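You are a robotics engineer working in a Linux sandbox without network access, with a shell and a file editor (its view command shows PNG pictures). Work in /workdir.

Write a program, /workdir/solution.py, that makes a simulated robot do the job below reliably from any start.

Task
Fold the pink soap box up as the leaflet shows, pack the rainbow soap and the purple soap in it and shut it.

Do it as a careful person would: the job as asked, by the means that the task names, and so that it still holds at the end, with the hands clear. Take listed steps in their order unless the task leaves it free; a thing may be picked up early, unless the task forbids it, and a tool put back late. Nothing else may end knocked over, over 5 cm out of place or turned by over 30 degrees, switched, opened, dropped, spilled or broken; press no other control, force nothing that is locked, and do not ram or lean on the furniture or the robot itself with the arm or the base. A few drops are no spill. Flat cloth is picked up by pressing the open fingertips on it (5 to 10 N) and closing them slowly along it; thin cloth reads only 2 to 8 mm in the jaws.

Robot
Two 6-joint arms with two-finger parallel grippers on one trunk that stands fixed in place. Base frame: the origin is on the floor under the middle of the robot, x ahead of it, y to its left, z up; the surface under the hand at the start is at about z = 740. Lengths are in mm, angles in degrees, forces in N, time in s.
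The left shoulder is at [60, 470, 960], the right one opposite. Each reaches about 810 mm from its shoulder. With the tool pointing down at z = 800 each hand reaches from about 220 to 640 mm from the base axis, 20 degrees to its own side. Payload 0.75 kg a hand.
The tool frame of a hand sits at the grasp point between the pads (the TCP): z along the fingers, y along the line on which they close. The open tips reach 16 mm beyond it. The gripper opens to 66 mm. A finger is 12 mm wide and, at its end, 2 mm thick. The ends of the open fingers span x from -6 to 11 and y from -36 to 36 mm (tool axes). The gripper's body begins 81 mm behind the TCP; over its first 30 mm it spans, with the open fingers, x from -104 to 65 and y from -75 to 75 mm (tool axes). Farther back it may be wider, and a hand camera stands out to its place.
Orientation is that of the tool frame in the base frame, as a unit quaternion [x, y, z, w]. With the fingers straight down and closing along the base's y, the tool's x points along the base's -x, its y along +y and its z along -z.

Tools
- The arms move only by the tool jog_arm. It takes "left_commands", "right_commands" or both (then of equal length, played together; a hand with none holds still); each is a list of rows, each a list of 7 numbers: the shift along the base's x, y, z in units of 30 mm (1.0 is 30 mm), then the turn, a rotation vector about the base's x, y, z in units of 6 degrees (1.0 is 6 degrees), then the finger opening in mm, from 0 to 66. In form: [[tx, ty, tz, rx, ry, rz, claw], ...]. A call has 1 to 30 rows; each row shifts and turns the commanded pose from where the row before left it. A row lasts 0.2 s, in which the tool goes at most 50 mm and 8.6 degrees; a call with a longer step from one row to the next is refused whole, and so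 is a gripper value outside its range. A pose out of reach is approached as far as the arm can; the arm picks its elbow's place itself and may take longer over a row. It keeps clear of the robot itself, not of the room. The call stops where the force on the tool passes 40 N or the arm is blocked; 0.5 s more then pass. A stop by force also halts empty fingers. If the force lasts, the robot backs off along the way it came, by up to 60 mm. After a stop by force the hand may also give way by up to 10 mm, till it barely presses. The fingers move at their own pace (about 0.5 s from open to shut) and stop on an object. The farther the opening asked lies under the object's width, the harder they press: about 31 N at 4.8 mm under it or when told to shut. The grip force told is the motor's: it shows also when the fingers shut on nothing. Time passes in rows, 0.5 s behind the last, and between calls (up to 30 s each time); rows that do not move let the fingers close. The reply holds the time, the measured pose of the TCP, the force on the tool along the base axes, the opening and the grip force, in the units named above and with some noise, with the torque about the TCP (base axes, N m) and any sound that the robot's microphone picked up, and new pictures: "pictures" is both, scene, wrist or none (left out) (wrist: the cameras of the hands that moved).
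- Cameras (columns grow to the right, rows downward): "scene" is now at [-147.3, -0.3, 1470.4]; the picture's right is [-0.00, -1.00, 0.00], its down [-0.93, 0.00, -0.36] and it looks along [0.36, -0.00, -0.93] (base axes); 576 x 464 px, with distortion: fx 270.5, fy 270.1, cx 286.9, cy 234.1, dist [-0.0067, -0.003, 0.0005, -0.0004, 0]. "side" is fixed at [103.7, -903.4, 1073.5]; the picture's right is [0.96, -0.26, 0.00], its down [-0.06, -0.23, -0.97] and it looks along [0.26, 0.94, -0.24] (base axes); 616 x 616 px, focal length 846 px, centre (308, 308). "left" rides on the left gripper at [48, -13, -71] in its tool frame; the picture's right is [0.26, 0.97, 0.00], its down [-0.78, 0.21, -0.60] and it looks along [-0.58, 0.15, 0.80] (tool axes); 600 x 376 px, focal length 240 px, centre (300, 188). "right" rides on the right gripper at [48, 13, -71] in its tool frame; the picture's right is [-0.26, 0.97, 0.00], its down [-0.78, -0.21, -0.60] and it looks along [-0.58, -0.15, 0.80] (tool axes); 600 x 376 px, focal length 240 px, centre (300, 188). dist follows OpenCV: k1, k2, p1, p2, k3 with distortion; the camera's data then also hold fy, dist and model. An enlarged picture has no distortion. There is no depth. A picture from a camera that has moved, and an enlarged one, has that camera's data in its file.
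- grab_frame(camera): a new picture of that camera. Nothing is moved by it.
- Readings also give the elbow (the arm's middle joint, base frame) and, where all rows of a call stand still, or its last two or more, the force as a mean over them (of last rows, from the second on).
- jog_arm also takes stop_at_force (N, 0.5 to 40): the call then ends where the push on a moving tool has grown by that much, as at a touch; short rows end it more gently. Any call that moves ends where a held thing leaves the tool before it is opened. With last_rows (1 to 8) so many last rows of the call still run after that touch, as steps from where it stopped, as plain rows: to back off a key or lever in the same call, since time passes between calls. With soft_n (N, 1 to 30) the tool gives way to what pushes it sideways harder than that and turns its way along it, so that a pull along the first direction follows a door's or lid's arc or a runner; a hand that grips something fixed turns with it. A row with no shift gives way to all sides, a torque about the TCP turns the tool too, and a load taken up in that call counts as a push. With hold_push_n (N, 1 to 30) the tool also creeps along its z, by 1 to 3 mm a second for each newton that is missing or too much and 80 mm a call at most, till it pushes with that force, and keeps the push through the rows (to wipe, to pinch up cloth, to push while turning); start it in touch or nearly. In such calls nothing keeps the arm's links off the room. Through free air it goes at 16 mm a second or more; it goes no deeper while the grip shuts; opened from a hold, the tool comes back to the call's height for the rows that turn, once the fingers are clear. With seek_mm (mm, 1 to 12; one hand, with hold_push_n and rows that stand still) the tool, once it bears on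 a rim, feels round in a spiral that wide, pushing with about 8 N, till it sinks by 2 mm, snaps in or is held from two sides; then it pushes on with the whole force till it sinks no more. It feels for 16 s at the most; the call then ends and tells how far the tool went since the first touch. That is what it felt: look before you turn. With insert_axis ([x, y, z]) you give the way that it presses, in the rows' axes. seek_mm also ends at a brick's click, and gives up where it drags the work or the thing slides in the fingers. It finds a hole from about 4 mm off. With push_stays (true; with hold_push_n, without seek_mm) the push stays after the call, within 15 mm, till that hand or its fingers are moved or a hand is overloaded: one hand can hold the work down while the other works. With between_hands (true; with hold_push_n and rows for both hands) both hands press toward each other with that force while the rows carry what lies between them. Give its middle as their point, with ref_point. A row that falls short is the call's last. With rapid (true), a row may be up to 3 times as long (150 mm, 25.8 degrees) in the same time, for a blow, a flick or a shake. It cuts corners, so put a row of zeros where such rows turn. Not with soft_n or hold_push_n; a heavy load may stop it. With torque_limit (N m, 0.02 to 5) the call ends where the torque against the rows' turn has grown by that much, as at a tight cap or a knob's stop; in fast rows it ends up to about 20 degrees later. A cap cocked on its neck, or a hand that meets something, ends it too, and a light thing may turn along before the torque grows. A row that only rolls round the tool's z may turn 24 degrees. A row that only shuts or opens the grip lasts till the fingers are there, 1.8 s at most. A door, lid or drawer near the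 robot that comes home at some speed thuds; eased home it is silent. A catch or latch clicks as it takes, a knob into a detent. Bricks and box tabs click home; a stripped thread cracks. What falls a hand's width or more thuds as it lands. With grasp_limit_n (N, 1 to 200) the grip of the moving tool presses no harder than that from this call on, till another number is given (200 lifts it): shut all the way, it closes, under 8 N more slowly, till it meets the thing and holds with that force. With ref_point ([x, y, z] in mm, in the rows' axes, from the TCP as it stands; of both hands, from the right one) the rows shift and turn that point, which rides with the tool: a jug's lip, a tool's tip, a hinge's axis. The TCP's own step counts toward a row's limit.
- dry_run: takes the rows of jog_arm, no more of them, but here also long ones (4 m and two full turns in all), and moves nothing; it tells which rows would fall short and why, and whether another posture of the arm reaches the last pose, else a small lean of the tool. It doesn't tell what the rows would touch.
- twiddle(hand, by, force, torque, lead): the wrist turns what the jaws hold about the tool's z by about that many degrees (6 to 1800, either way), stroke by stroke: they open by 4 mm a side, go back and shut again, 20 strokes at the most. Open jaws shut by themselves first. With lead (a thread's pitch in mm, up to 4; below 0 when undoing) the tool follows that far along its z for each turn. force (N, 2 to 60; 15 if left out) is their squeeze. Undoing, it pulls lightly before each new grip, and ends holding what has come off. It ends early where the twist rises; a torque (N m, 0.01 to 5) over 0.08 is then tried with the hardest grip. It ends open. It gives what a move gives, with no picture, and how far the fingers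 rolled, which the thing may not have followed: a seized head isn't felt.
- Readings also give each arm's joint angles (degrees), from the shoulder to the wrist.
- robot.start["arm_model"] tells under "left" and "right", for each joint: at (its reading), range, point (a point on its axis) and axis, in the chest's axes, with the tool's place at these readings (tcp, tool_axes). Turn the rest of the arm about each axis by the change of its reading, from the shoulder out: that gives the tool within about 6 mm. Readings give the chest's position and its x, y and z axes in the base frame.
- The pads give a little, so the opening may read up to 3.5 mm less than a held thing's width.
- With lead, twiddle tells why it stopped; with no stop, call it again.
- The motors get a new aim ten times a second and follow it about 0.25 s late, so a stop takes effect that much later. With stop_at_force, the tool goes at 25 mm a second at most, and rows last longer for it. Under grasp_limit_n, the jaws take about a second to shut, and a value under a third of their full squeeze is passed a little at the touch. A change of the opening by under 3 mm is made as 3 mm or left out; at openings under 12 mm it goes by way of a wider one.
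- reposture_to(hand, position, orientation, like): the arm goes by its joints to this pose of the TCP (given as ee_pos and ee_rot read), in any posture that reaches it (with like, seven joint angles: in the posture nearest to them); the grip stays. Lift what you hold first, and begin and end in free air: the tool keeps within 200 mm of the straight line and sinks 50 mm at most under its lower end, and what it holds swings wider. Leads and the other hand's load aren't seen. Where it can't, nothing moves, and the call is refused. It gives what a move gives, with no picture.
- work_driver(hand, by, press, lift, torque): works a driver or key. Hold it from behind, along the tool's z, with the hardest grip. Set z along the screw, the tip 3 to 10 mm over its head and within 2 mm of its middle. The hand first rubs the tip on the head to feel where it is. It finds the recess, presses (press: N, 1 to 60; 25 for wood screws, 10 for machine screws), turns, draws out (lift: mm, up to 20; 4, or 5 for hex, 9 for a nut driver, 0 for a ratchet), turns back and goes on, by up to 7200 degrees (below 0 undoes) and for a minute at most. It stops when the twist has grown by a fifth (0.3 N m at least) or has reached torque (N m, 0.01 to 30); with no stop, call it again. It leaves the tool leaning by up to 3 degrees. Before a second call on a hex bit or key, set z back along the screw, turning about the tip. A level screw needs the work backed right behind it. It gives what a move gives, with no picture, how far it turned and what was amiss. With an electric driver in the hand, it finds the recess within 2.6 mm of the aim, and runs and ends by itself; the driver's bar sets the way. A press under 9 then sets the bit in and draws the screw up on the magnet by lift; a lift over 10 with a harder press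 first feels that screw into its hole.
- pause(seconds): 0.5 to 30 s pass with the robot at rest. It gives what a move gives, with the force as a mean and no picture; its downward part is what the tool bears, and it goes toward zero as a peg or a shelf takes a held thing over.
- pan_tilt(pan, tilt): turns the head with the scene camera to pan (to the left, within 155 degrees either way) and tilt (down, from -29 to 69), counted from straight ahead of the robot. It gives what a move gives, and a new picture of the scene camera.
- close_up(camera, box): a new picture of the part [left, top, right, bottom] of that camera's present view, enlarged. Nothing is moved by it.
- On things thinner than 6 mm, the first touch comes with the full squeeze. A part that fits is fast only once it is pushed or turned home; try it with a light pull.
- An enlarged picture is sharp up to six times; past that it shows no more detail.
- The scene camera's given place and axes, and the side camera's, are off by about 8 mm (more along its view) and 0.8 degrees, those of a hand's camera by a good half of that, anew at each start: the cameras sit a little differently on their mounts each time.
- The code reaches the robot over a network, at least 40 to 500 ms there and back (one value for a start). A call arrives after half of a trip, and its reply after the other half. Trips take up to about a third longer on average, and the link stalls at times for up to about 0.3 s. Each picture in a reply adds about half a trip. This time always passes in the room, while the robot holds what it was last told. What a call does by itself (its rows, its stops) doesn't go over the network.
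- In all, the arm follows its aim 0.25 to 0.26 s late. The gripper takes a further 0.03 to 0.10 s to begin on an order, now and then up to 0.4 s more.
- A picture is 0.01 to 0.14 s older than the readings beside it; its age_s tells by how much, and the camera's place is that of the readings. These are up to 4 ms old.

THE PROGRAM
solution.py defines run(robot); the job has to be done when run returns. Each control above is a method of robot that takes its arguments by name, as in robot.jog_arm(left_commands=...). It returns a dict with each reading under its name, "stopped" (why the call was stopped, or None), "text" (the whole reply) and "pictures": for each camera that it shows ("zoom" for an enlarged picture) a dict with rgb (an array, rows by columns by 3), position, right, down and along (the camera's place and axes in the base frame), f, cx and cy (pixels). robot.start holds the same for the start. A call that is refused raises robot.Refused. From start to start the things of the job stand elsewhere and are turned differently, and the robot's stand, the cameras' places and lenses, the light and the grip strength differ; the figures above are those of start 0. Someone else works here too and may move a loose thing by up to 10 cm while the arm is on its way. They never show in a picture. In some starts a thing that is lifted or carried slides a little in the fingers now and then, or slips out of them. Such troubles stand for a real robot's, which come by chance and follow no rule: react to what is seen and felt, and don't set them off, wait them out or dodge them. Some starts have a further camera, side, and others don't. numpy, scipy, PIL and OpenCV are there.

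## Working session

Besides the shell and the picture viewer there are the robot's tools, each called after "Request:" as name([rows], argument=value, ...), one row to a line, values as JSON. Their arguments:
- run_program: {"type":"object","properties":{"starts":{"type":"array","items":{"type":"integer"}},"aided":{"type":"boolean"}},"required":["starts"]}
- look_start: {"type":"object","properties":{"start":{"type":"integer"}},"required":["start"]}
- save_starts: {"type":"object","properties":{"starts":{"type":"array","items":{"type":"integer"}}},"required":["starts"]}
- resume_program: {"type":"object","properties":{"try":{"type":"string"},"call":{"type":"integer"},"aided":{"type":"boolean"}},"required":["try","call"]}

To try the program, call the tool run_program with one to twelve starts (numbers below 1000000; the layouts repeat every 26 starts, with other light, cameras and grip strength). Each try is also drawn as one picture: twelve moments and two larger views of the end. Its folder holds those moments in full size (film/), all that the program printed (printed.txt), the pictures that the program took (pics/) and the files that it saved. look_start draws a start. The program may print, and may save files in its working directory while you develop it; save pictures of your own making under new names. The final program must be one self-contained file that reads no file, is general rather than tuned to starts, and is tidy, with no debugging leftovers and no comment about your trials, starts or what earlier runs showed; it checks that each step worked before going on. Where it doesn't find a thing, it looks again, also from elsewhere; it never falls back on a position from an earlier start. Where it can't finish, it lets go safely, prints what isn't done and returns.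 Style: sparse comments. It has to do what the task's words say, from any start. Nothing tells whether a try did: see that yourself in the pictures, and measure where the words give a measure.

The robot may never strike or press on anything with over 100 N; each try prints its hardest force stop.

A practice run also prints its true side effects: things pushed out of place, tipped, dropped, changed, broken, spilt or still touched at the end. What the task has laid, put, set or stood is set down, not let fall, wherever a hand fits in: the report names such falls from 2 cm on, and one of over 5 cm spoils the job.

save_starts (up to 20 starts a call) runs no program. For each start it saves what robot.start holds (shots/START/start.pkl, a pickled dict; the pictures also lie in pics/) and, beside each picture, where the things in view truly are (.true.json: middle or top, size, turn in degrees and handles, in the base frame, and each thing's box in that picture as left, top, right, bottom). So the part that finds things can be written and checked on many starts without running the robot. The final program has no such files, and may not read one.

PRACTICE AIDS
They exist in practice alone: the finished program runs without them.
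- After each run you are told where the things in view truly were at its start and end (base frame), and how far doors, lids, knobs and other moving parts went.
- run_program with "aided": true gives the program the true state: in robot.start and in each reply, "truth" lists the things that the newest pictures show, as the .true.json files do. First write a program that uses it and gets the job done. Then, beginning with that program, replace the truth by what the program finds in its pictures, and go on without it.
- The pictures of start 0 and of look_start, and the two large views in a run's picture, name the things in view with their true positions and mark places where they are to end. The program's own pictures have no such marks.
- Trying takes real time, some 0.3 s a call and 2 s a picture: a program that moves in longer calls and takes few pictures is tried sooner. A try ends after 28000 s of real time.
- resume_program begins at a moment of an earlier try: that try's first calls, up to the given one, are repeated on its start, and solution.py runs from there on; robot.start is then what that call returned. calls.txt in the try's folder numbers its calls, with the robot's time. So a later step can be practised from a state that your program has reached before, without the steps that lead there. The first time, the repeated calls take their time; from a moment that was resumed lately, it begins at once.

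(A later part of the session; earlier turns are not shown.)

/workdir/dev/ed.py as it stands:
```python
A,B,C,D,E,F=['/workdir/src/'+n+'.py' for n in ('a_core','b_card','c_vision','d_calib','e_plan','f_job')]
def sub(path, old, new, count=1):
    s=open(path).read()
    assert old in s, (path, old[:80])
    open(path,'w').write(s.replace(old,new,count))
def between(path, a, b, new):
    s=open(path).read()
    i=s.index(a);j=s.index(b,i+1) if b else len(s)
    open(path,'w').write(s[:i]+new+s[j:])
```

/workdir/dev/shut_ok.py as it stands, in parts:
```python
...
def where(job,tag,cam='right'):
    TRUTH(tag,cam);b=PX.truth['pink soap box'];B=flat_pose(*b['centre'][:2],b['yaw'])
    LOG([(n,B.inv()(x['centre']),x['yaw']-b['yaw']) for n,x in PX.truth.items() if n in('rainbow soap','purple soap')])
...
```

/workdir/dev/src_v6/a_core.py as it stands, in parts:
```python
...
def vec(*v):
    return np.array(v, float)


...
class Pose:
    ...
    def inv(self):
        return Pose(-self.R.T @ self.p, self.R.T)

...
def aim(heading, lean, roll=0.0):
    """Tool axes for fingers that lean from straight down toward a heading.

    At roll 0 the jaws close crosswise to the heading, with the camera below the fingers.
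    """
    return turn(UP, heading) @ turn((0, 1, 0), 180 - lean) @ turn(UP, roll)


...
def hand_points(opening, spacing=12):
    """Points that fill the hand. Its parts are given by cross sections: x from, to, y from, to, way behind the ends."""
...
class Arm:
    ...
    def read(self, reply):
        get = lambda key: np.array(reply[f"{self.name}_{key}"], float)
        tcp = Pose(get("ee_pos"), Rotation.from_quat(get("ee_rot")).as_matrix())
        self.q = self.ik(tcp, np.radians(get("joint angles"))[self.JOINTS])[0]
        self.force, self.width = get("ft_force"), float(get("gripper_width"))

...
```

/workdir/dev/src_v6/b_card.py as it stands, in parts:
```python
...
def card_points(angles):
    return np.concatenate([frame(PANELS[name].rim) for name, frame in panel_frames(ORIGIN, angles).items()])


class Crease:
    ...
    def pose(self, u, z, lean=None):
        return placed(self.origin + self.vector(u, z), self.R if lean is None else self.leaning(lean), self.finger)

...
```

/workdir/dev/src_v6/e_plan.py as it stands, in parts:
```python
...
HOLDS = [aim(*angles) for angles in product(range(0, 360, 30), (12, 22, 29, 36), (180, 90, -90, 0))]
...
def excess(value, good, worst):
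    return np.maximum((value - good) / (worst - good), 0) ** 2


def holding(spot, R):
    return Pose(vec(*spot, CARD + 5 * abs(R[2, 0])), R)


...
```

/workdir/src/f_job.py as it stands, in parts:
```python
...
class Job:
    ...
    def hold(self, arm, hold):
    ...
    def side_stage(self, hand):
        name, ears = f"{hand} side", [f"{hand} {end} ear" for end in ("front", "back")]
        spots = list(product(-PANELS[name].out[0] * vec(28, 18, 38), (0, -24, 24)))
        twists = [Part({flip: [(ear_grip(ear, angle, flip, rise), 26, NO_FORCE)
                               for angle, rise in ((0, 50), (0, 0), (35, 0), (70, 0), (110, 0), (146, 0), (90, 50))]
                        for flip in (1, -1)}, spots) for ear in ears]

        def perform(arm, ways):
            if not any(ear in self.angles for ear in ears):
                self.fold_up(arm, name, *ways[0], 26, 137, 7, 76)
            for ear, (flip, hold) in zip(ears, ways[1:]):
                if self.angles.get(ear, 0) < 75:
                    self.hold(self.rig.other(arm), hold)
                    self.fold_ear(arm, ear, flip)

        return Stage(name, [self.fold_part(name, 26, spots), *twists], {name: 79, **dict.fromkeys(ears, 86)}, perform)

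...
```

```bash
cd /workdir && cat dev/t2.py; cat dev/lib.py; grep -h "^#.* do " runs/085_start5/log.txt runs/085_start0/log.txt | cut -c1-260; cat dev/front.py dev/full.py dev/strict.py
```

```text
exec(open('/workdir/dev/lib.py').read())
class Rm(Room):
    def __init__(s,n):
        T=truth(n);x,y=np.arange(0,800,4.),np.arange(-700,700,4.);P=np.stack(np.meshgrid(x,y,indexing='ij'),-1)
        a,b=T['rainbow soap'],T['purple soap'];c=(vec(*a['centre'])+b['centre'])[:2]/2;Rr=turn(UP,a['yaw']-4)[:2,:2]
        l=np.abs((P-c)@Rr);low=(l[...,0]<62)&(l[...,1]<102)
        lx,ly,lyaw=LEAF[n];l=(P-(lx,ly))@turn(UP,lyaw)[:2,:2];tall=(np.abs(l[...,0])<205)&(l[...,1]>0)|(x[:,None]>760)
        s.low,s.tall=(ndimage.distance_transform_edt(~m)*4 for m in(low,tall))
        t=T['pink soap box'];s.on_table=flat_pose(*t['centre'][:2],t['yaw'])(card_points({}))
        s.soaps={k:Pose((*T[k]['centre'][:2],767),turn(UP,T[k]['yaw'])) for k in SOAP_PLACES}
# middle of the leaflet's front edge, read off the top views
LEAF={0:(555,65,-86),1:(565,325,-103),2:(597,190,-88),3:(610,300,-95),4:(600,330,-95),5:(612,280,-86),6:(585,195,-77),7:(660,60,-85),8:(655,110,-90),9:(638,-50,-94),10:(648,270,-87),11:(605,0,-83),12:(690,215,-77),13:(552,140,-90),14:(610,-100,-103),15:(620,60,-104),16:(610,135,-75),17:(640,150,-103),18:(630,-50,-86),19:(620,-80,-97),20:(632,70,-90),21:(625,15,-94),22:(618,240,-97),23:(640,160,-103),24:(635,255,-77),25:(622,90,-90)}
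_c=Planner.crowding;_C={}
def cached(part,states):
    key=(repr([sorted(x.items()) for x in states]),repr(part.spots),repr([k[0].p.round() for w in part.ways.values() for k in w]))
    if key not in _C:_C[key]=_c(part,states)
    return _C[key]
Planner.crowding=staticmethod(cached)
def sim(n):
    job=Job(FakeRobot(n));job.rig.room=Rm(n);job.soaps=job.rig.room.soaps;t=truth(n)['pink soap box'];job.box=flat_pose(*t['centre'][:2],t['yaw'])
    hands='left','right';out=[];t0=time.time()
    for group in (lambda: map(job.side_stage, hands), lambda: [job.front_stage()], lambda: map(job.wing_stage, hands),lambda: [job.flap_stage()], lambda: [job.packing_stage()]):
        while stages:=[s for s in group() if s.name not in job.done]:
            for k in range(8):
                try:stage,choice,slide=job.planner.plan(stages,job.box,job.angles,.05*k)
                except Failed as e:print(n,*out,'FAILED',e);return
                if choice:break
                LOG('slide',slide[0].label,len(slide[1]));job.box=slide[1][-1]
            c=job.planner.assess(stage,vec(*job.box.p[:2],job.box.yaw)[None],job.angles,1.3)[0][0]
            out.append(f"{'>'*k}{''.join(w[0] for w in stage.name.split())}:{choice[0].name[0].upper()}({job.box.p[0]:.0f},{job.box.p[1]:.0f},{job.box.yaw:.0f}){c:.2f}")
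            job.done.append(stage.name);job.angles.update(stage.result)
    print(n,*out,f'{time.time()-t0:.0f}s',flush=True)
if __name__=='__main__':
    QUIET=len(sys.argv)>2
    for n in map(int,sys.argv[1:]):sim(n)
import glob,pickle,json,time,sys
exec(''.join(open(f).read() for f in sorted(glob.glob('/workdir/src/*.py'))))
np.set_printoptions(precision=1,suppress=True,linewidth=200)
def fmt(a):
    if isinstance(a,(float,np.floating)):return f'{a:.2f}' if abs(a)<1 else f'{a:.1f}'
    if isinstance(a,(list,tuple)):return '['+' '.join(map(fmt,a))+']'
    if isinstance(a,dict):return '{'+' '.join(f'{k}:{fmt(v)}' for k,v in a.items())+'}'
    return str(a)
QUIET=False
def LOG(*a):
    if not QUIET:print(' '.join(map(fmt,a)))
def TRUTH(*a):pass
def load(f):
    d=json.load(open(f[:-4]+'.json'));d['rgb']=cv2.imread(f)[...,::-1].copy();return d
def truth(s):
    T={}
    for f in glob.glob(f'/workdir/shots/{s}/pics/*.true.json'):
        d=json.load(open(f))
        for x in (d['things'] if isinstance(d,dict) else d): T[x['name']]=x
    return T
class FakeRobot:
    def __init__(s,n=9):s.start=pickle.load(open(f'/workdir/shots/{n}/start.pkl','rb'))
def balanced(pic):
    return View(pic,View(pic).grey_at([(x, y, TABLE) for x in range(260, 560, 10) for y in range(-300, 560, 10)]))
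def restore(f):
    import zlib
    h=open('/workdir/dev/harness.py').read();exec(h[h.index('def enc'):h.index('def CHECK')],globals())
    n,arms,state,cams,room,grey,seen=pickle.loads(zlib.decompress(open(f,'rb').read()))
    job=Job(FakeRobot());job.rig.room,job.rig.grey=dec(room),grey;job.__dict__.update(dec(state))
    for a,d in zip(job.rig.arms,arms):a.__dict__.update(dec(d))
    return job
_P={}
def kept(run,n):
    h=open('/workdir/dev/harness.py').read();exec(h[h.index('def enc'):h.index('def CHECK')],globals())
    pose,box,angles,grey,*more=pickle.load(open(f'/workdir/runs/{run}/o{n:04d}.pkl','rb'))
    if run not in _P:_P[run]={f:cv2.resize(cv2.imread(f),(60,38),interpolation=3).astype(float) for f in glob.glob(f'/workdir/runs/{run}/pics/*t.png')}
    o=cv2.resize(cv2.imread(f'/workdir/runs/{run}/o{n:04d}.jpg'),(60,38),interpolation=3)
    f=min(_P[run],key=lambda f:np.abs(_P[run][f]-o).mean())
    v=View(load(f),grey[f[:-4].split('_')[-1]]);v.pose=dec(pose);v.more=[dec(m) for m in more[:2]];nm=f[:-4].split('_')[-1]
    if len(more)>2: p,R,w=more[2][nm];hand=Pose(p,R)
    else:
        s=-1 if nm=='left' else 1;R=np.array([[0.26*-s,.97,0],[-.78,.21*-s,-.6],[-.58,.15*-s,.8]]).T
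        hand,w=v.pose*Pose([48,13*s,-71],Rotation.from_matrix(R).as_matrix()).inv()*Pose(TIP),32
    v.hide_fingers(hand,w)
    return v,dec(box),angles
#38 do right side [379.1 117.9  32.9] 0.46 left [[-90 [-38.0 -24.0 60.0 36.0 0.60]] [-1 [-38.0 -24.0 60.0 36.0 0.60]] [-1 [-28.0 0.0 60.0 36.0 0.60]]]
#105 do left side [ 361.1  102.3 -116.2] 0.71 left [[-90 [38.0 24.0 -150 29.0 0.50]] [-1 [18.0 -24.0 -150 29.0 0.50]] [1 [18.0 -24.0 -150 29.0 0.50]]]
#169 do front wall [341.4 141.9 163.3] 0.19 left [[-90 [0.0 40.0 -60.0 36.0 0.60]] [-90 [0.0 68.0 -60.0 36.0 0.60]]]
#314 do right lid wing [460.6  81.7  64.4] 0.11 left [[-90 [-40.0 135 30.0 36.0 0.60]]]
#359 do left lid wing [ 319.4  240.  -145.7] 0.23 left [[-90 [40.0 168 -120 36.0 0.60]]]
#402 do lid flap [319.4  80.6 -43.9] 0.15 left [[-90 [0.0 25.0 90.0 29.0 -0.0]]]
#451 do soaps and lid [363.4  61.7  -3.8] 0.21 right [[[27 180 90] None] [90 None] [0 None]]
#531 do soaps and lid [379.8 -22.8   4.8] 0.22 right [[[14 180 90] None] [90 None] [0 None]]
#581 do soaps and lid [381.5  40.5  -3. ] 0.19 right [[[27 180 90] None] [90 None] [0 None]]
#592 do soaps and lid [379.6  40.5  -4.4] 0.20 right [[[27 0 90] None] [90 None] [0 None]]
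#647 do soaps and lid [379.8   4.7  -4.3] 0.28 right [[[14 0 90] None] [90 None] [0 None]]
#658 do soaps and lid [365.8 -18.    4.3] 0.25 right [[[14 180 90] None] [90 None] [0 None]]
#60 do right side [295.1 -11.8 -57. ] 0.59 right [[90 [-38.0 24.0 -60.0 36.0 0.60]] [-1 [-28.0 0.0 -60.0 36.0 0.60]] [1 [-38.0 24.0 -60.0 36.0 0.60]]]
#130 do left side [ 296.7  102.9 -118.1] 1.1 left [[-90 [38.0 24.0 -150 29.0 0.50]] [-1 [18.0 -24.0 -150 29.0 0.50]] [1 [18.0 -24.0 -150 29.0 0.50]]]
#194 do front wall [339.4 138.7 162.1] 0.18 left [[-90 [0.0 40.0 -60.0 36.0 0.60]] [-90 [0.0 68.0 -60.0 36.0 0.60]]]
#413 do front wall [341.8 140.8 161.3] 0.18 left [[-90 [0.0 40.0 -60.0 36.0 0.60]] [-90 [0.0 68.0 -60.0 36.0 0.60]]]
#440 do right lid wing [438.7  62.6  72.3] 0.23 left [[-90 [-40.0 135 30.0 36.0 0.60]]]
#486 do left lid wing [ 322.7  261.1 -168.8] 0.39 left [[-90 [40.0 168 -90.0 36.0 -0.60]]]
#555 do lid flap [397.8  26.1  -1.4] 0.11 left [[-90 [0.0 25.0 90.0 29.0 0.50]]]
#598 do soaps and lid [403.6  15.7  -1.9] 0.24 right [[[27 180 90] None] [90 None] [0 None]]
#679 do soaps and lid [357.7 -38.1   2.3] 0.28 right [[[14 180 90] None] [90 None] [0 None]]
#754 do soaps and lid [381.3 -20.4   2.7] 0.22 right [[[14 180 90] None] [90 None] [0 None]]
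#764 do soaps and lid [379.3 -27.6   1.9] 0.24 right [[[14 180 90] None] [90 None] [0 None]]
#805 do soaps and lid [383.3 -23.6   2. ] 0.23 right [[[14 180 90] None] [90 None] [0 None]]
STRICT=True
def experiment(job):
    for group in (lambda: map(job.side_stage, ("left","right")), lambda: [job.front_stage()]):
        if not job.done:
            job.persist(job.prepare); job.done.append("measuring"); CHECK("ready", job)
        while stages := [stage for stage in group() if stage.name not in job.done]:
            job.done.append(job.persist(lambda: job.advance(stages)).name)
            CHECK(job.done[-1].replace(" ", "_"), job)
def experiment(job):
    try:
        job.work()
    finally:
        for arm in job.rig.arms: job.rig.park(arm)
        TRUTH("final", "left")
STRICT=True
def experiment(job):
    job.work()
```

```bash
cd /workdir && cat src/c_vision.py src/d_calib.py
```

```text
FITS = []  #DEV
def sample(image, uv):
    uv = uv.astype(np.float32)
    return cv2.remap(image.astype(np.float32), uv[..., 0], uv[..., 1], cv2.INTER_LINEAR, borderValue=(np.nan,) * 4)


def chroma(rgb):
    r, g, b = np.moveaxis(np.log(rgb + 8), -1, 0)
    return r + b - 2 * g, r - b


class View:
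    """A picture, white-balanced by the table's grey."""

    def __init__(self, picture, grey=None):
        self.rgb, self.f = picture["rgb"], picture["f"]
        self.centre = vec(picture["cx"], picture["cy"]) - 0.5
        axes = np.stack([picture["right"], picture["down"], picture["along"]], 1)
        self.pose = Pose(picture["position"], Rotation.from_matrix(axes).as_matrix())
        smooth = cv2.GaussianBlur(self.rgb * np.float32(1 if grey is None else 150 / grey), (0, 0), 0.7)
        self.light = smooth.mean(2)
        self.red = smooth[..., 0] + smooth[..., 2] - 2 * smooth[..., 1]
        self.magenta, self.warm = chroma(cv2.blur(smooth, (3, 3)))
        least = np.interp(self.rgb[..., 0], (225, 250), (0.15, 0.06))  # overexposed card is paler
        self.pink = (self.magenta > least) & (self.warm > 0.03) & (self.light > 35)
        self.card = np.where(self.pink, 1.0, np.where(self.light < 70, 0.0, -1.0))

    def hide_fingers(self, hand, opening):
        """The fingers mirror the card's colour."""
        points = hand_points(round(opening), 999)
        points = points[(points[:, 2] > -90) & (points[:, 0] < 29) & (np.abs(points[:, 1]) < 70)]
        hulls = [cv2.convexHull(self.project(hand(points[points[:, 1] * s >= 0])).astype(np.float32)) for s in (1, -1)]
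        hidden = (cv2.dilate(fill(self.light.shape, hulls), np.ones((9, 9))) > 0) & (self.light < 85)
        self.light[hidden] = self.pink[hidden] = self.card[hidden] = 0

    def hide_soap(self, top):
        corners = top(np.array(list(product((-0.55, 0.55), (-0.55, 0.55), (0, -1.1)))) * SOAP)
        hidden = fill(self.light.shape, [cv2.convexHull(self.project(corners).astype(np.float32))]) > 0
        self.light[hidden] = self.pink[hidden] = self.card[hidden] = 0

    def pixels(self, local):
        return self.centre + self.f * local[..., :2] / np.maximum(local[..., 2:], 1)

    def project(self, points):
        return self.pixels(self.pose.inv()(points))

    def from_above(self, image, plane, x, y):
        """The picture as it falls on a grid in a plane."""
        return sample(image, self.project(plane(np.stack([*np.meshgrid(x, y, indexing="ij"), 0 * np.outer(x, y)], -1))))

    def grey_at(self, points):
        uv = self.project(points)[None]
        usable = sample(self.card, uv)[0] < -0.5
        return np.median(sample(self.rgb, uv)[0][usable], 0) if usable.any() else None


def finger_corners(view, light, mount):
    """The two end corners of each open finger, from a picture with a light ground behind them."""
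    found = []
    for y in (-33, 33):
        uv = view.pixels(mount.inv()(TIP + [[5, y, 0], [-5, y, 0], [0, y, -16]]))
        u, v = uv[:2].mean(0).astype(int) - 50
        patch = cv2.resize(light[v:v + 100, u:u + 100], None, fx=4, fy=4, interpolation=cv2.INTER_CUBIC)
        dark, bright = np.percentile(patch, [5, 65])
        _, labels, stats, _ = cv2.connectedComponentsWithStats((patch < dark + 0.45 * (bright - dark)).astype(np.uint8))
        points = (np.argwhere(labels == 1 + stats[1:, 4].argmax())[:, ::-1] + 0.5) / 4 - 0.5 + (u, v)
        along = unit(uv[0] - uv[1])
        out = vec(along[1], -along[0])
        out *= np.sign(out @ (uv[0] - uv[2]))
        for direction in (out + 0.9 * along, out - 0.3 * along):
            reach = points @ direction
            found.append(points[reach > reach.max() - 0.25].mean(0))
    return np.array(found)


def faces(view, frames):
    """The same frames, each raised to the face that the camera sees."""
    return {name: frame * Pose((0, 0, CARD * (frame.inv()(view.pose.p)[2] > CARD / 2))) for name, frame in frames.items()}


def fill(shape, polygons):
    mask = np.zeros(shape, np.uint8)
    for polygon in polygons:
        if len(polygon) > 2:
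            cv2.fillPoly(mask, [np.round(polygon * 16).astype(np.int32)], 1, shift=4)
    return mask


def facing(view, box, angles):
    """The surfaces that are turned toward the camera, each with its panel and that panel's frame as the camera has it."""
    return [(index, frame, outline, normal, kind)
            for index, (name, frame) in enumerate(panel_frames(view.pose.inv() * box, angles).items())
            for outline, normal, kind in surfaces(name) if frame.R @ normal @ frame(outline[0]) < -1e-3]


def silhouette(view, box, angles):
    """Where the picture would be pink."""
    nearest, pink = np.zeros(view.light.shape), np.zeros(view.light.shape, bool)
    for _, frame, outline, normal, kind in facing(view, box, angles):
        outline, normal = frame(outline), frame.R @ normal
        found = cv2.findNonZero(fill(pink.shape, [view.pixels(outline[outline[:, 2] > 15])]))
        if found is not None:
            u, v = found.reshape(-1, 2).T
            nearness = ((np.c_[u, v] - view.centre) @ normal[:2] / view.f + normal[2]) / (normal @ outline[0])
            front = nearness > nearest[v, u]
            nearest[v[front], u[front]], pink[v[front], u[front]] = nearness[front], kind == "pink"
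    return pink


def explained(view, box, angles):
    return view.card[silhouette(view, box, angles)].sum()


def likeliest_angle(view, box, angles, name, candidates):
    """The crease's angle that best explains where the picture is pink. Ties go to the angle expected."""
    expected = angles.get(name, 0)
    return max(candidates, key=lambda a: explained(view, box, {**angles, name: a}) - 4 * abs(a - expected))


def outline_match(view, box, angles):
    """The share of the model's outline, where the robot doesn't hide it, that has card inside and none outside."""
    around = lambda mask, size: cv2.dilate(mask.astype(np.uint8), np.ones((size, size))) > 0
    outside = around(~around(silhouette(view, box, angles), 5), 5)
    outline = around(outside, 3) & around(~outside, 3) & ~around(view.card == 0, 9)
    return (around(view.card > 0, 11) & around(view.card < 0, 11))[outline].sum() / (outline.sum() + 1)


def find_box(view, angles, last, turns, cell=3.0):
    """Rough pose of the box in an overview, by its outline; dark parts may hide it."""
    x, y, half = np.arange(0, 800, cell), np.arange(-600, 600, cell), int(250 / cell)
    top = np.pad(np.nan_to_num(view.from_above(view.card, flat_pose(0, 0, 0), x, y)), half)
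    best, near = (0.0, None), last.p[:2]
    for yaw in last.yaw + np.arange(-turns, turns, 3):
        polygons = []
        for name, face in faces(view, panel_frames(flat_pose(*near, yaw), angles)).items():
            rays = face(PANELS[name].rim) - view.pose.p
            on_table = view.pose.p + rays * (TABLE - view.pose.p[2]) / rays[:, 2:]
            polygons.append((on_table[:, :2] - near)[:, ::-1] / cell + half)
        shape = fill((2 * half + 1,) * 2, polygons).astype(np.float32)
        match = cv2.matchTemplate(top, 2 * shape - cv2.dilate(shape, np.ones((9, 9))), cv2.TM_CCORR) / shape.sum()
        i, j = np.unravel_index(match.argmax(), match.shape)
        if match[i, j] > best[0]:
            best = (match[i, j], flat_pose(x[i], y[j], yaw))
    LOG("find_box", best[0], best[1] and (*best[1].p[:2], best[1].yaw))  #DEV
    return best[1] if best[0] > 0.3 else None


def match_edges(view, box, angles, reach):
    """Searches across the model's outline for where the card ends.

    Gives for each point found its panel, its place in the flat blank, its pixel and the outline's normal there.
    """
    parts = []
    for index, frame, outline, _, kind in facing(view, box, angles):
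        if kind != "cut":
            ahead = np.roll(outline, -1, 0)
            point = (outline + ahead) / 2
            parts.append(np.c_[np.full(len(point), index), point, frame(point)[:, 2],
                               view.pixels(frame(point)), view.pixels(frame(ahead))])
    panel, flat, depth, uv, ahead = np.split(np.concatenate(parts), [1, 4, 5, 7], 1)
    normal = (ahead - uv)[:, ::-1] * (-1, 1) / (np.linalg.norm(ahead - uv, axis=1, keepdims=True) + 1e-9)
    pink = silhouette(view, box, angles)
    across = lambda *steps: sample(pink, uv[:, None] + normal[:, None] * vec(*steps)[:, None])
    normal *= np.where(across(2) > 0.5, -1, 1)
    clear = (np.abs(across(-4, -1, 1.5, 5) - (1, 1, 0, 0)).max(1) < 0.5) & (depth[:, 0] > 20)
    if not clear.any():
        return [], [], [], []
    panel, flat, uv, normal = panel[clear, 0].astype(int), flat[clear], uv[clear], normal[clear]
    steps = np.arange(-reach - 6, reach + 6.1, 0.5)
    line = uv[:, None] + normal[:, None] * steps[:, None]
    red, light, pink = (sample(image, line) for image in (view.red, view.light, view.pink))
    drop = red[:, 10:-14] - red[:, 14:-10] + 0.3 * np.maximum(light[:, 10:-14] - light[:, 14:-10], 0)
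    clean = (pink[:, 6:-18] > 0.5) & (pink[:, 20:-4] < 0.5) & (light[:, 20:-4] > 0.45 * light[:, 6:-18])
    drop = np.where(clean & np.isfinite(drop), drop, 0)
    i, j = np.arange(len(uv)), drop.argmax(1).clip(1, drop.shape[1] - 2)
    before, peak, after = drop[i, j - 1], drop[i, j], drop[i, j + 1]
    shift = steps[12:-12][j] + 0.5 * np.clip((after - before) / (2 * (2 * peak - before - after) + 1e-6), -0.5, 0.5)
    return [column[peak > 8] for column in (panel, flat, uv + normal * shift[:, None], normal)]


def fit_box(view, guess, angles, spread, loose=(), reaches=(30, 20, 12, 8, 5, 3, 3)):
    """Refines the pose and the bent creases. Gives both, the number of edge points that agree, and their information."""
    creases = [name for name in PANELS if angles.get(name) or name in loose]
    moved_by = np.array([[hangs_on(name, crease) for crease in creases] for name in PANELS])
    spread = np.r_[spread[:3], np.radians(np.r_[spread[3:], [12 if name in loose else 2 for name in creases]])]
    box, bends, to_camera = guess, np.zeros(len(creases)), view.pose.inv()
    bent = lambda: {name: angles.get(name, 0) + bend for name, bend in zip(creases, np.degrees(bends))}
    for reach in reaches:
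        panel, flat, seen, normal = match_edges(view, box, bent(), reach)
        if len(panel) < 15:
            return guess, angles, 0, None
        for _ in range(3):
            frames = panel_frames(box, bent())
            R, p = np.array([f.R for f in frames.values()]), np.array([f.p for f in frames.values()])
            world = np.einsum("nij,nj->ni", R[panel], flat) + p[panel]
            local = to_camera(world)
            error = ((view.pixels(local) - seen) * normal).sum(1)
            slope = view.f / local[:, 2:] * np.c_[normal, -(normal * local[:, :2]).sum(1) / local[:, 2]] @ view.pose.R.T
            swings = [np.cross(world - frames[name](PANELS[name].crease), slope) @ frames[name].R @ PANELS[name].axis
                      * moved_by[panel, k] for k, name in enumerate(creases)]
            J = np.column_stack([slope, np.cross(world - box.p, slope), *swings])
            weight = 1 / (1 + (error / max(0.6, reach / 5)) ** 2) / max(1, reach / 4) ** 2
            information = J.T @ (J * weight[:, None])
            step = -np.linalg.solve(information + np.diag(spread ** -2),
                                    J.T @ (weight * error) + np.r_[guess.to(box), bends] / spread ** 2)
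            box, bends = box.step(step[:6]), bends + step[6:]
    return box, bent(), int((np.abs(error) < 1).sum()), information


def track_box(view, box, angles, loose):
    """Fits the box from near and from farther off. Gives pose and creases, or None if neither fit explains the picture."""
    for name in loose:
        angles = {**angles, name: likeliest_angle(view, box, angles, name, np.arange(0, angles[name] + 30, 5))}
    fits = []
    for spread, reaches, favour in ((vec(5, 5, 1.5, 0.4, 0.4, 1.5), (10, 7, 5, 3, 3), 1.25),
                                    (vec(15, 15, 1.5, 0.4, 0.4, 5), (30, 20, 12, 8, 5, 3, 3), 1)):
        found, bent, count, _ = fit_box(view, box, angles, spread, loose, reaches)
        agreement = outline_match(view, found, bent)
        if count >= 15 and agreement > 0.75 and np.linalg.norm(found.p - box.p) < 30:
            fits.append((favour * agreement * count, found, bent))
        FITS.append((count, agreement))  #DEV
    return max(fits, key=lambda fit: fit[0])[1:] if fits else None


def soap_print(name, cell):
    """The colours of a soap's top."""
    x, y = np.meshgrid(*[np.arange(-int(size / cell), int(size / cell) + 1) * cell for size in SOAP[:2] / 2], indexing="ij")
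    if name == "purple soap":
        rgb = np.where(np.abs(x)[..., None] < 15.5, (205, 200, 175), (135, 85, 175))
    else:
        colours = vec((105, 55, 150), (45, 80, 170), (60, 135, 70), (220, 190, 50), (220, 120, 40), (190, 50, 45), (210,) * 3)
        ring = np.digitize(np.hypot(x, y + 13.5), (8, 11.7, 15.4, 19.1, 22.8, 26.5))
        rgb = colours[np.where(y > -13.5, ring, 6)]
    return np.dstack(chroma(cv2.GaussianBlur(rgb.astype(np.float32), (0, 0), 1.2 / cell)))


def find_soap(view, name, near, span):
    """Pose of the middle of a soap's top, searched in the plane of a pose; None if it isn't there."""
    colours = np.dstack([view.magenta, view.warm]) * (view.light > 45)[..., None]
    for cell, span, turns in ((2.5, span, range(0, 360, 10)), (0.8, 6, range(-8, 9))):
        template, results = soap_print(name, cell), []
        places = np.arange(-span, span + cell, cell)
        x, y = (places[0] + (np.arange(len(places) + size - 1) - size // 2) * cell for size in template.shape[:2])
        for angle in turns:
            plane = near * Pose((0, 0, 0), turn(UP, angle))
            seen = np.nan_to_num(view.from_above(colours, plane, x, y))
            shared, own = (cv2.matchTemplate(a, b, cv2.TM_CCORR) / (template ** 2).sum()
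                           for a, b in ((seen, template), (seen ** 2, np.ones_like(template))))
            gain = np.clip(shared, 0.45, 1.2)  # glare pales the print
            misfit = (own - 2 * gain * shared) / gain ** 2 + 1
            i, j = np.unravel_index(misfit.argmin(), misfit.shape)
            results.append((misfit[i, j], plane * Pose((places[i], places[j], 0))))
        misfit, near = min(results, key=lambda result: result[0])
    LOG("soap", name, round(100 * misfit), near.p, near.yaw)  #DEV
    return near if misfit < 0.5 else None


class Room:
    """Distances to the robot's platform, to low things like the board and to tall ones like the leaflet."""

    CELL, PLATFORM = 4.0, (172, 830)

    def __init__(self, view, box, angles, soaps, on_table):
        self.on_table = on_table
        x, y = np.arange(0, 800, self.CELL), np.arange(-700, 700, self.CELL)
        top = lambda image: np.nan_to_num(view.from_above(image, flat_pose(0, 0, 0), x, y))
        grown = lambda mask, by: ndimage.distance_transform_edt(~mask) * self.CELL < by
        shade = cv2.GaussianBlur(np.log(view.light + 8), (0, 0), 1)
        edges = top(np.hypot(*np.gradient(shade))) > 0.03
        low = (top(view.warm) > 0.2) & (top(view.magenta) < 0.05)
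        card = grown(top(silhouette(view, box, angles)) > 0.5, 20)
        for soap in soaps:
            spot = np.hypot(x[:, None] - soap.p[0], y - soap.p[1]) < 46
            low, card = (low & ~spot, card | spot) if card[spot].mean() > 0.3 else (low | spot, card)
        low = ndimage.binary_opening(low, np.ones((5, 5)))
        robot = ndimage.binary_opening(top(view.light) < 70, np.ones((4, 4)))
        tall = edges & (x[:, None] > 330) & ~grown(low | robot, 32) & ~card
        patches, _ = ndimage.label(grown(tall, 20))
        tall &= np.bincount(patches[tall], minlength=patches.max() + 1)[patches] > 40
        tall = ~grown(~grown(tall, 60), 60) | tall | (x[:, None] > 760)
        self.low, self.tall = (ndimage.distance_transform_edt(~mask) * self.CELL for mask in (low, tall))

    def overhang(self, points):
        """How far points may lie beyond the table's near edge, which the platform hides."""
        y = np.arange(-700, 700, 10)
        edge = (self.on_table[:, :1] + 0.27 * np.abs(self.on_table[:, 1:2] - y)).min(0) - 10
        return np.interp(points[..., 1], y, np.minimum(edge, 235)) - points[..., 0]

    def to_platform(self, points):
        return np.maximum(points[..., 0] - self.PLATFORM[0], points[..., 2] - self.PLATFORM[1])

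    def clearance(self, points):
        x, y, z = np.moveaxis(points, -1, 0)
        height, column = z - TABLE, np.clip((y + 702) / self.CELL, 0, self.low.shape[1] - 1).astype(int)
        at = lambda table, x: table[np.clip(x / self.CELL + 0.5, 0, len(table) - 1).astype(int), column]
        platform = np.where(height > 12, self.to_platform(points), np.inf)
        leaning_back = at(self.tall, x - 0.4 * height)
        return np.minimum(np.minimum(np.maximum(at(self.low, x), height - 30), leaning_back), platform)


def viewpoint(arm, point, R):
    """A pose from which the hand's camera sees the point clear of the fingers, or None."""
    p = point - R @ (vec(45, 0, -87) + 230 * unit((-0.35, 0, 1)))
    p = np.clip(p, (270, -np.inf, TABLE + 90), (450, np.inf, np.inf)) + np.outer(np.arange(0, 250, 10), (0, arm.sign, 0))
    q = arm.postures(p, np.tile(R, (len(p), 1, 1)))[0]
    usable = (q[:, 2] > 28) & (q[:, 2] < 150) & (q[:, 4] > 18) & (q[:, 4] < 120) & (np.abs(q[:, 5]) < 160)
    return Pose(p[usable.argmax()], R) if usable.any() else None


def calibrate(rig, blank):
    """Fits joint zeros and camera mounts of both arms to pictures of the blank. Gives the blank's pose."""
    shots, fingers = [], []
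    table = [(x, y, TABLE) for x in range(260, 540, 10) for y in range(-100, 450, 10)]
    for arm in rig.arms:
        s, views, arm.cal = arm.sign, [], Arm.CAL_MEAN.copy()
        for heading, lean, roll in ((50, 5, 0), (90, 35, 0), (90, 40, 80), (100, 20, 30), (10, 30, 0),
                                    (10, 35, -70), (50, 40, -80), (60, 10, 50)):
            pose = viewpoint(arm, blank((0, 20, 0)), aim(-s * heading, lean, -s * roll))
            if pose is None:
                continue
            rig.travel(arm, pose, claw=66)
            if rig.grey.get(arm.name) is None:
                rig.grey[arm.name] = rig.grab(arm).grey_at(table)
            view = rig.grab(arm)
            views.append(view)
            found, _, count, information = fit_box(view, blank, {}, vec(20, 20, 10, 4, 4, 5),
                                                   reaches=(45, 30, 20, 12, 8, 5, 3, 3))
            LOG("shot", arm.name, count, found.p - blank.p, view.grey_at(table))  #DEV
            if count > 70:
                spread = np.linalg.inv(information + 1e-4 * np.eye(6)) * 0.4 ** 2
                spread += np.diag(np.r_[[0.7] * 3, np.radians([0.15] * 3)] ** 2)
                shots.append((arm, arm.q, arm.side, arm.mount(view), view.pose.inv() * found,
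                              np.linalg.cholesky(np.linalg.inv(spread)).T))
        if sum(shot[0] is arm for shot in shots) < 3:
            raise Failed(f"the {arm.name} camera doesn't see the blank well")
        ground = np.percentile([view.light for view in views], 80, axis=0)
        fingers.append((view, arm.mount(view), finger_corners(view, ground, arm.mount(view))))
        rig.park(arm)
    corners = TIP + [[x, y, 0] for y in (-33, 33) for x in (5, -5)]

    def unpack(x):
        cals = [Arm.CAL_MEAN + Arm.CAL_SD * part for part in np.split(x[3:], 2)]
        return flat_pose(blank.p[0] + x[0], blank.p[1] + x[1], blank.yaw + x[2] / 3), dict(zip(rig.arms, cals))

    def errors(x):
        pose, cals = unpack(x)
        parts = [weight @ pose.to(arm.camera(mount, q, side, cals[arm]) * seen)
                 for arm, q, side, mount, seen, weight in shots]
        for cal, (view, mount, seen) in zip(cals.values(), fingers):
            camera = mount.step(np.r_[cal[14:17], np.radians(cal[17:])])
            parts.append((view.pixels(camera.inv()(corners)) - seen).ravel() / 0.5)
        return np.concatenate(parts + [x[3:]])

    fit = least_squares(errors, np.zeros(3 + 2 * len(Arm.CAL_SD)), loss="soft_l1", f_scale=2.5)
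    pose, cals = unpack(fit.x)
    for arm in rig.arms:
        arm.cal = cals[arm]
    LOG("calib", len(shots), fit.cost, pose.p, pose.yaw, [a.cal for a in rig.arms], fit.fun[6 * len(shots):][:16])  #DEV
    return pose
```

```bash
cd /workdir && cat > /tmp/e1.py <<'EOF'
exec(open('dev/ed.py').read())
between(E,'        card = np.concatenate([card_points(angles) for angles in states])','        return np.where(cost <= 1, cost / 2','''        card = np.concatenate([card_points(angles) for angles in states])
        holds = [[holding(spot, R) for spot in part.spots] for R in HOLDS]
        hands = np.array([[hold(hand_points(0, 16)) for hold in row] for row in holds])
        raised = np.array([[hold.inv()(card[card[:, 2] > 8]) for hold in row] for row in holds])
        gap = lambda these, those, most: cKDTree(those).query(these, distance_upper_bound=most)[0].min(-1).clip(0, most)
        swept = [np.concatenate([pose(hand_points(round(opening))) for pose, opening, _ in keys]) for keys in part.ways.values()]
        cost = np.array([excess(gap(hands, points, 25), 25, 11) for points in swept]) + excess(gap(raised, hand_points(0, 3), 16), 16, 7)
''')
EOF
python3 /tmp/e1.py; cat > /tmp/t.py <<'EOF'
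exec(open('dev/lib.py').read())
t=cKDTree(hand_points(0,3));print(len(t.data))
A={'right side':79,'right front ear':86,'right back ear':86,'left side':79,'left front ear':86,'left back ear':86}
card=card_points(A);card=card[card[:,2]>8]
for spot,h in [((38,24),(-150,29)),((18,-24),(-150,29)),((-38,24),(-60,36)),((-38,-24),(60,36)),((-28,0),(60,36)),((0,40),(-60,36))]:
    for roll in (180,90,-90,0):
        R=aim(*h,roll);print(spot,h,roll,round(R[2,0],1),round(t.query(holding(spot,R).inv()(card))[0].min(),1))
EOF
python3 /tmp/t.py; (python3 dev/t2.py 0 5 9 12 16 22 > /tmp/p1.txt 2>&1 &  python3 dev/t2.py 1 2 3 6 7 13 > /tmp/p2.txt 2>&1; wait); cat /tmp/p1.txt /tmp/p2.txt
```

```text
52459
(38, 24) (-150, 29) 180 0.5 1.1
(38, 24) (-150, 29) 90 -0.0 1.0
(38, 24) (-150, 29) -90 -0.0 0.4
(38, 24) (-150, 29) 0 -0.5 0.9
(18, -24) (-150, 29) 180 0.5 17.2
(18, -24) (-150, 29) 90 -0.0 6.1
(18, -24) (-150, 29) -90 -0.0 6.1
(18, -24) (-150, 29) 0 -0.5 12.0
(-38, 24) (-60, 36) 180 0.6 0.5
(-38, 24) (-60, 36) 90 -0.0 1.0
(-38, 24) (-60, 36) -90 -0.0 0.6
(-38, 24) (-60, 36) 0 -0.6 0.6
(-38, -24) (60, 36) 180 0.6 0.5
(-38, -24) (60, 36) 90 -0.0 0.6
(-38, -24) (60, 36) -90 -0.0 1.0
(-38, -24) (60, 36) 0 -0.6 0.6
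(-28, 0) (60, 36) 180 0.6 1.3
(-28, 0) (60, 36) 90 -0.0 0.9
(-28, 0) (60, 36) -90 -0.0 1.6
(-28, 0) (60, 36) 0 -0.6 1.9
(0, 40) (-60, 36) 180 0.6 12.9
(0, 40) (-60, 36) 90 -0.0 9.2
(0, 40) (-60, 36) -90 -0.0 10.9
(0, 40) (-60, 36) 0 -0.6 12.9
0 >rs:R(300,-20,-52)0.47 >>ls:R(380,-40,98)0.97 >>fw:L(340,160,158)0.20 >rlw:L(440,80,68)0.16 >llw:L(300,280,-152)0.25 >lf:L(400,20,-2)0.10 sal:R(400,20,-2)0.25 70s
5 >rs:L(360,140,32)0.33 >ls:L(360,140,-138)0.72 >fw:L(340,160,162)0.21 >rlw:L(460,80,72)0.11 >llw:L(320,260,-148)0.21 >lf:L(380,40,-8)0.10 >sal:R(380,20,2)0.17 35s
9 >ls:L(340,160,-147)0.32 >rs:L(380,120,33)0.71 >fw:L(340,140,163)0.21 >rlw:L(460,80,73)0.12 >llw:L(320,240,-147)0.23 >lf:L(400,40,-7)0.10 >sal:R(380,20,3)0.19 59s
12 >>ls:L(340,180,-148)0.38 >rs:L(360,140,42)0.71 >fw:L(340,160,162)0.21 >rlw:L(460,80,72)0.11 >llw:L(340,280,-158)0.27 >lf:L(380,40,-8)0.10 sal:R(380,40,-8)0.32 47s
16 >>rs:L(340,180,26)0.47 >ls:L(340,180,-124)1.53 >fw:L(340,200,136)0.71 >llw:L(340,280,-164)0.26 >rlw:L(460,80,66)0.81 >lf:L(320,120,-24)0.34 >sal:R(340,100,-14)0.53 41s
22 >>rs:L(360,160,22)0.35 >ls:L(340,160,-128)1.07 >fw:L(340,180,152)0.28 >rlw:L(460,100,62)0.14 >llw:L(320,300,-158)0.37 >lf:L(340,80,-38)0.17 >sal:R(360,40,2)0.26 51s
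1 >>>ls:L(300,180,-150)0.34 >rs:L(340,120,50)0.95 >fw:L(340,180,150)0.28 >llw:L(300,300,-160)0.38 >rlw:L(420,60,60)0.69 >lf:L(380,60,-10)0.14 >sal:R(380,40,0)0.20 61s
2 ls:L(366,105,-121)0.52 >>rs:L(380,140,39)0.66 >fw:L(340,160,159)0.20 >rlw:L(460,80,69)0.09 >llw:L(340,260,-151)0.27 >lf:L(320,80,-41)0.16 >sal:R(380,40,-1)0.19 38s
3 >ls:L(340,180,-150)0.39 >rs:L(380,140,40)0.67 >fw:L(360,180,140)0.36 >llw:L(360,280,-170)0.23 >rlw:L(440,80,70)0.65 >lf:L(340,80,-20)0.17 >sal:R(380,40,-0)0.20 46s
<string>:1213: RuntimeWarning: invalid value encountered in scalar subtract
6 >>>rs:L(320,200,28)0.49 FAILED there is no place within reach for the left side
7 >>rs:L(340,160,28)0.30 >ls:L(360,160,-132)0.98 >fw:L(340,180,148)0.30 >rlw:L(460,80,58)0.18 >llw:L(340,280,-162)0.36 >lf:L(320,80,-42)0.15 >sal:R(380,40,-2)0.19 56s
13 >ls:L(320,200,-143)0.58 >rs:L(360,120,47)0.87 >fw:L(340,200,147)0.39 >llw:L(320,300,-163)0.27 >rlw:L(440,60,67)0.60 >lf:L(320,100,-33)0.18 >sal:R(360,60,-3)0.23 41s
```

```bash
cd /workdir && cat > /tmp/e1.py <<'EOF'
exec(open('dev/ed.py').read())
sub(E,'hand_points(0, 3), 16), 16, 7)','hand_points(0, 3), 12), 12, 4)')
sub(F,'vec(28, 18, 38), (0, -24, 24)))','vec(28, 18, 38), (0, -12, 12, -24, 24, -34, 34)))')
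EOF
python3 /tmp/e1.py; (python3 dev/t2.py 0 5 16 22 > /tmp/p1.txt 2>&1 &  python3 dev/t2.py 1 6 7 13 > /tmp/p2.txt 2>&1; wait); cat /tmp/p1.txt /tmp/p2.txt; ls /tmp/*.txt dev/*.txt 2>/dev/null; grep -h "^#.* do " runs/085_start6/log.txt runs/085_start16/log.txt| cut -c1-260
```

```text
0 >rs:R(300,-20,-52)0.45 >ls:L(340,140,-142)0.96 >fw:L(340,160,158)0.17 >rlw:L(440,80,68)0.16 >llw:L(300,280,-152)0.25 >lf:L(300,100,-52)0.17 >sal:R(380,40,-2)0.19 87s
5 >rs:L(360,140,32)0.31 >ls:L(360,140,-138)0.72 >fw:L(340,140,162)0.18 >rlw:L(460,80,72)0.11 >llw:L(320,260,-148)0.21 >lf:L(380,40,-8)0.10 >sal:R(380,20,2)0.17 41s
16 >rs:L(340,180,6)0.69 >ls:L(360,160,-114)1.13 >fw:L(340,200,136)0.60 >llw:L(340,280,-164)0.26 >rlw:L(460,80,66)0.59 >lf:L(300,120,-54)0.30 >sal:R(340,100,-14)0.53 36s
22 >>rs:L(360,160,22)0.39 >ls:L(360,100,-98)1.02 >fw:L(340,180,152)0.23 >rlw:L(460,100,62)0.14 >llw:L(320,300,-158)0.37 >lf:L(340,80,-38)0.17 >sal:R(360,40,2)0.26 50s
1 >>>ls:L(300,180,-150)0.32 >rs:L(340,140,50)0.98 >fw:L(340,180,150)0.23 >rlw:L(420,60,60)0.33 >llw:L(320,280,-170)0.43 >lf:L(380,60,-10)0.14 >sal:R(380,40,0)0.20 90s
6 >rs:L(320,200,8)0.75 >ls:L(320,200,-112)2.23 >fw:L(320,180,128)0.52 >llw:L(320,300,-162)0.29 >rlw:L(500,140,78)0.92 >lf:L(280,140,-72)0.38 >sal:R(340,120,-12)1.11 53s
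7 >>rs:L(340,180,28)0.33 >ls:L(400,80,-92)0.90 >fw:L(340,180,148)0.25 >rlw:L(460,80,58)0.18 >llw:L(340,280,-162)0.36 >lf:L(320,80,-42)0.15 >sal:R(380,40,-2)0.19 62s
13 >ls:L(320,200,-143)0.57 >rs:L(360,120,47)0.80 >fw:L(340,200,147)0.39 >llw:L(320,300,-163)0.27 >rlw:L(440,60,67)0.39 >lf:L(320,100,-33)0.18 >sal:R(360,60,-3)0.23 32s
/tmp/a.txt
/tmp/b.txt
/tmp/p1.txt
/tmp/p2.txt
dev/p1.txt
dev/p2.txt
#69 do right side [334.7 202.3  25.7] 0.71 left [[-90 [-38.0 -24.0 60.0 36.0 0.60]] [-1 [-38.0 -24.0 60.0 36.0 0.60]] [-1 [-28.0 0.0 60.0 36.0 0.60]]]
#132 do left side [ 321.1  200.1 -112.1] 2.1 left [[-90 [38.0 0.0 180 36.0 -0.0]] [-1 [18.0 0.0 180 36.0 -0.0]] [1 [18.0 0.0 180 36.0 -0.0]]]
#195 do front wall [319.5 180.5 127.9] 0.55 left [[-90 [22.0 40.0 -30.0 36.0 0.60]] [-90 [0.0 68.0 -30.0 36.0 0.60]]]
#282 do front wall [318.6 181.  128.6] 0.55 left [[-90 [22.0 40.0 -30.0 36.0 0.60]] [-90 [0.0 68.0 -30.0 36.0 0.60]]]
#304 do front wall [318.4 179.8 128.5] 0.55 left [[-90 [22.0 40.0 -30.0 36.0 0.60]] [-90 [0.0 68.0 -30.0 36.0 0.60]]]
#325 do front wall [317.7 179.  128.7] 0.56 left [[-90 [22.0 40.0 -30.0 36.0 0.60]] [-90 [0.0 68.0 -30.0 36.0 0.60]]]
#348 do front wall [316.8 177.3 128.8] 0.55 left [[-90 [22.0 40.0 -30.0 36.0 0.60]] [-90 [0.0 68.0 -30.0 36.0 0.60]]]
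#371 do front wall [316.2 176.5 128.7] 0.56 left [[-90 [22.0 40.0 -30.0 36.0 0.60]] [-90 [0.0 68.0 -30.0 36.0 0.60]]]
#60 do right side [353.2 175.4  23.4] 0.59 left [[-90 [-38.0 -24.0 30.0 36.0 -0.0]] [-1 [-28.0 0.0 30.0 36.0 -0.0]] [-1 [-28.0 0.0 30.0 36.0 -0.0]]]
#124 do left side [ 379.3  123.8 -115.4] 1.1 left [[-90 [38.0 0.0 150 36.0 0.60]] [-1 [18.0 24.0 150 36.0 0.60]] [1 [18.0 24.0 150 36.0 0.60]]]
#193 do front wall [363.  158.9 115.8] 0.64 left [[-90 [22.0 40.0 -60.0 36.0 -0.0]] [-90 [0.0 68.0 -60.0 36.0 -0.0]]]
#308 do front wall [361.  154.8 116.1] 0.66 left [[-90 [22.0 40.0 -60.0 36.0 -0.0]] [-90 [0.0 68.0 -60.0 36.0 -0.0]]]
#402 do left lid wing [ 340.3  281.3 -164.4] 0.24 left [[90 [40.0 168 -150 29.0 0.50]]]
#447 do right lid wing [456.1  80.3  66.3] 0.53 left [[-90 [-40.0 108 30.0 22.0 0.40]]]
#492 do lid flap [300.7 116.2 -54.2] 0.32 left [[-90 [0.0 25.0 90.0 36.0 -0.60]]]
#541 do soaps and lid [321.5  97.8  -3.8] 0.44 right [[[27 0 90] None] [90 None] [0 None]]
```

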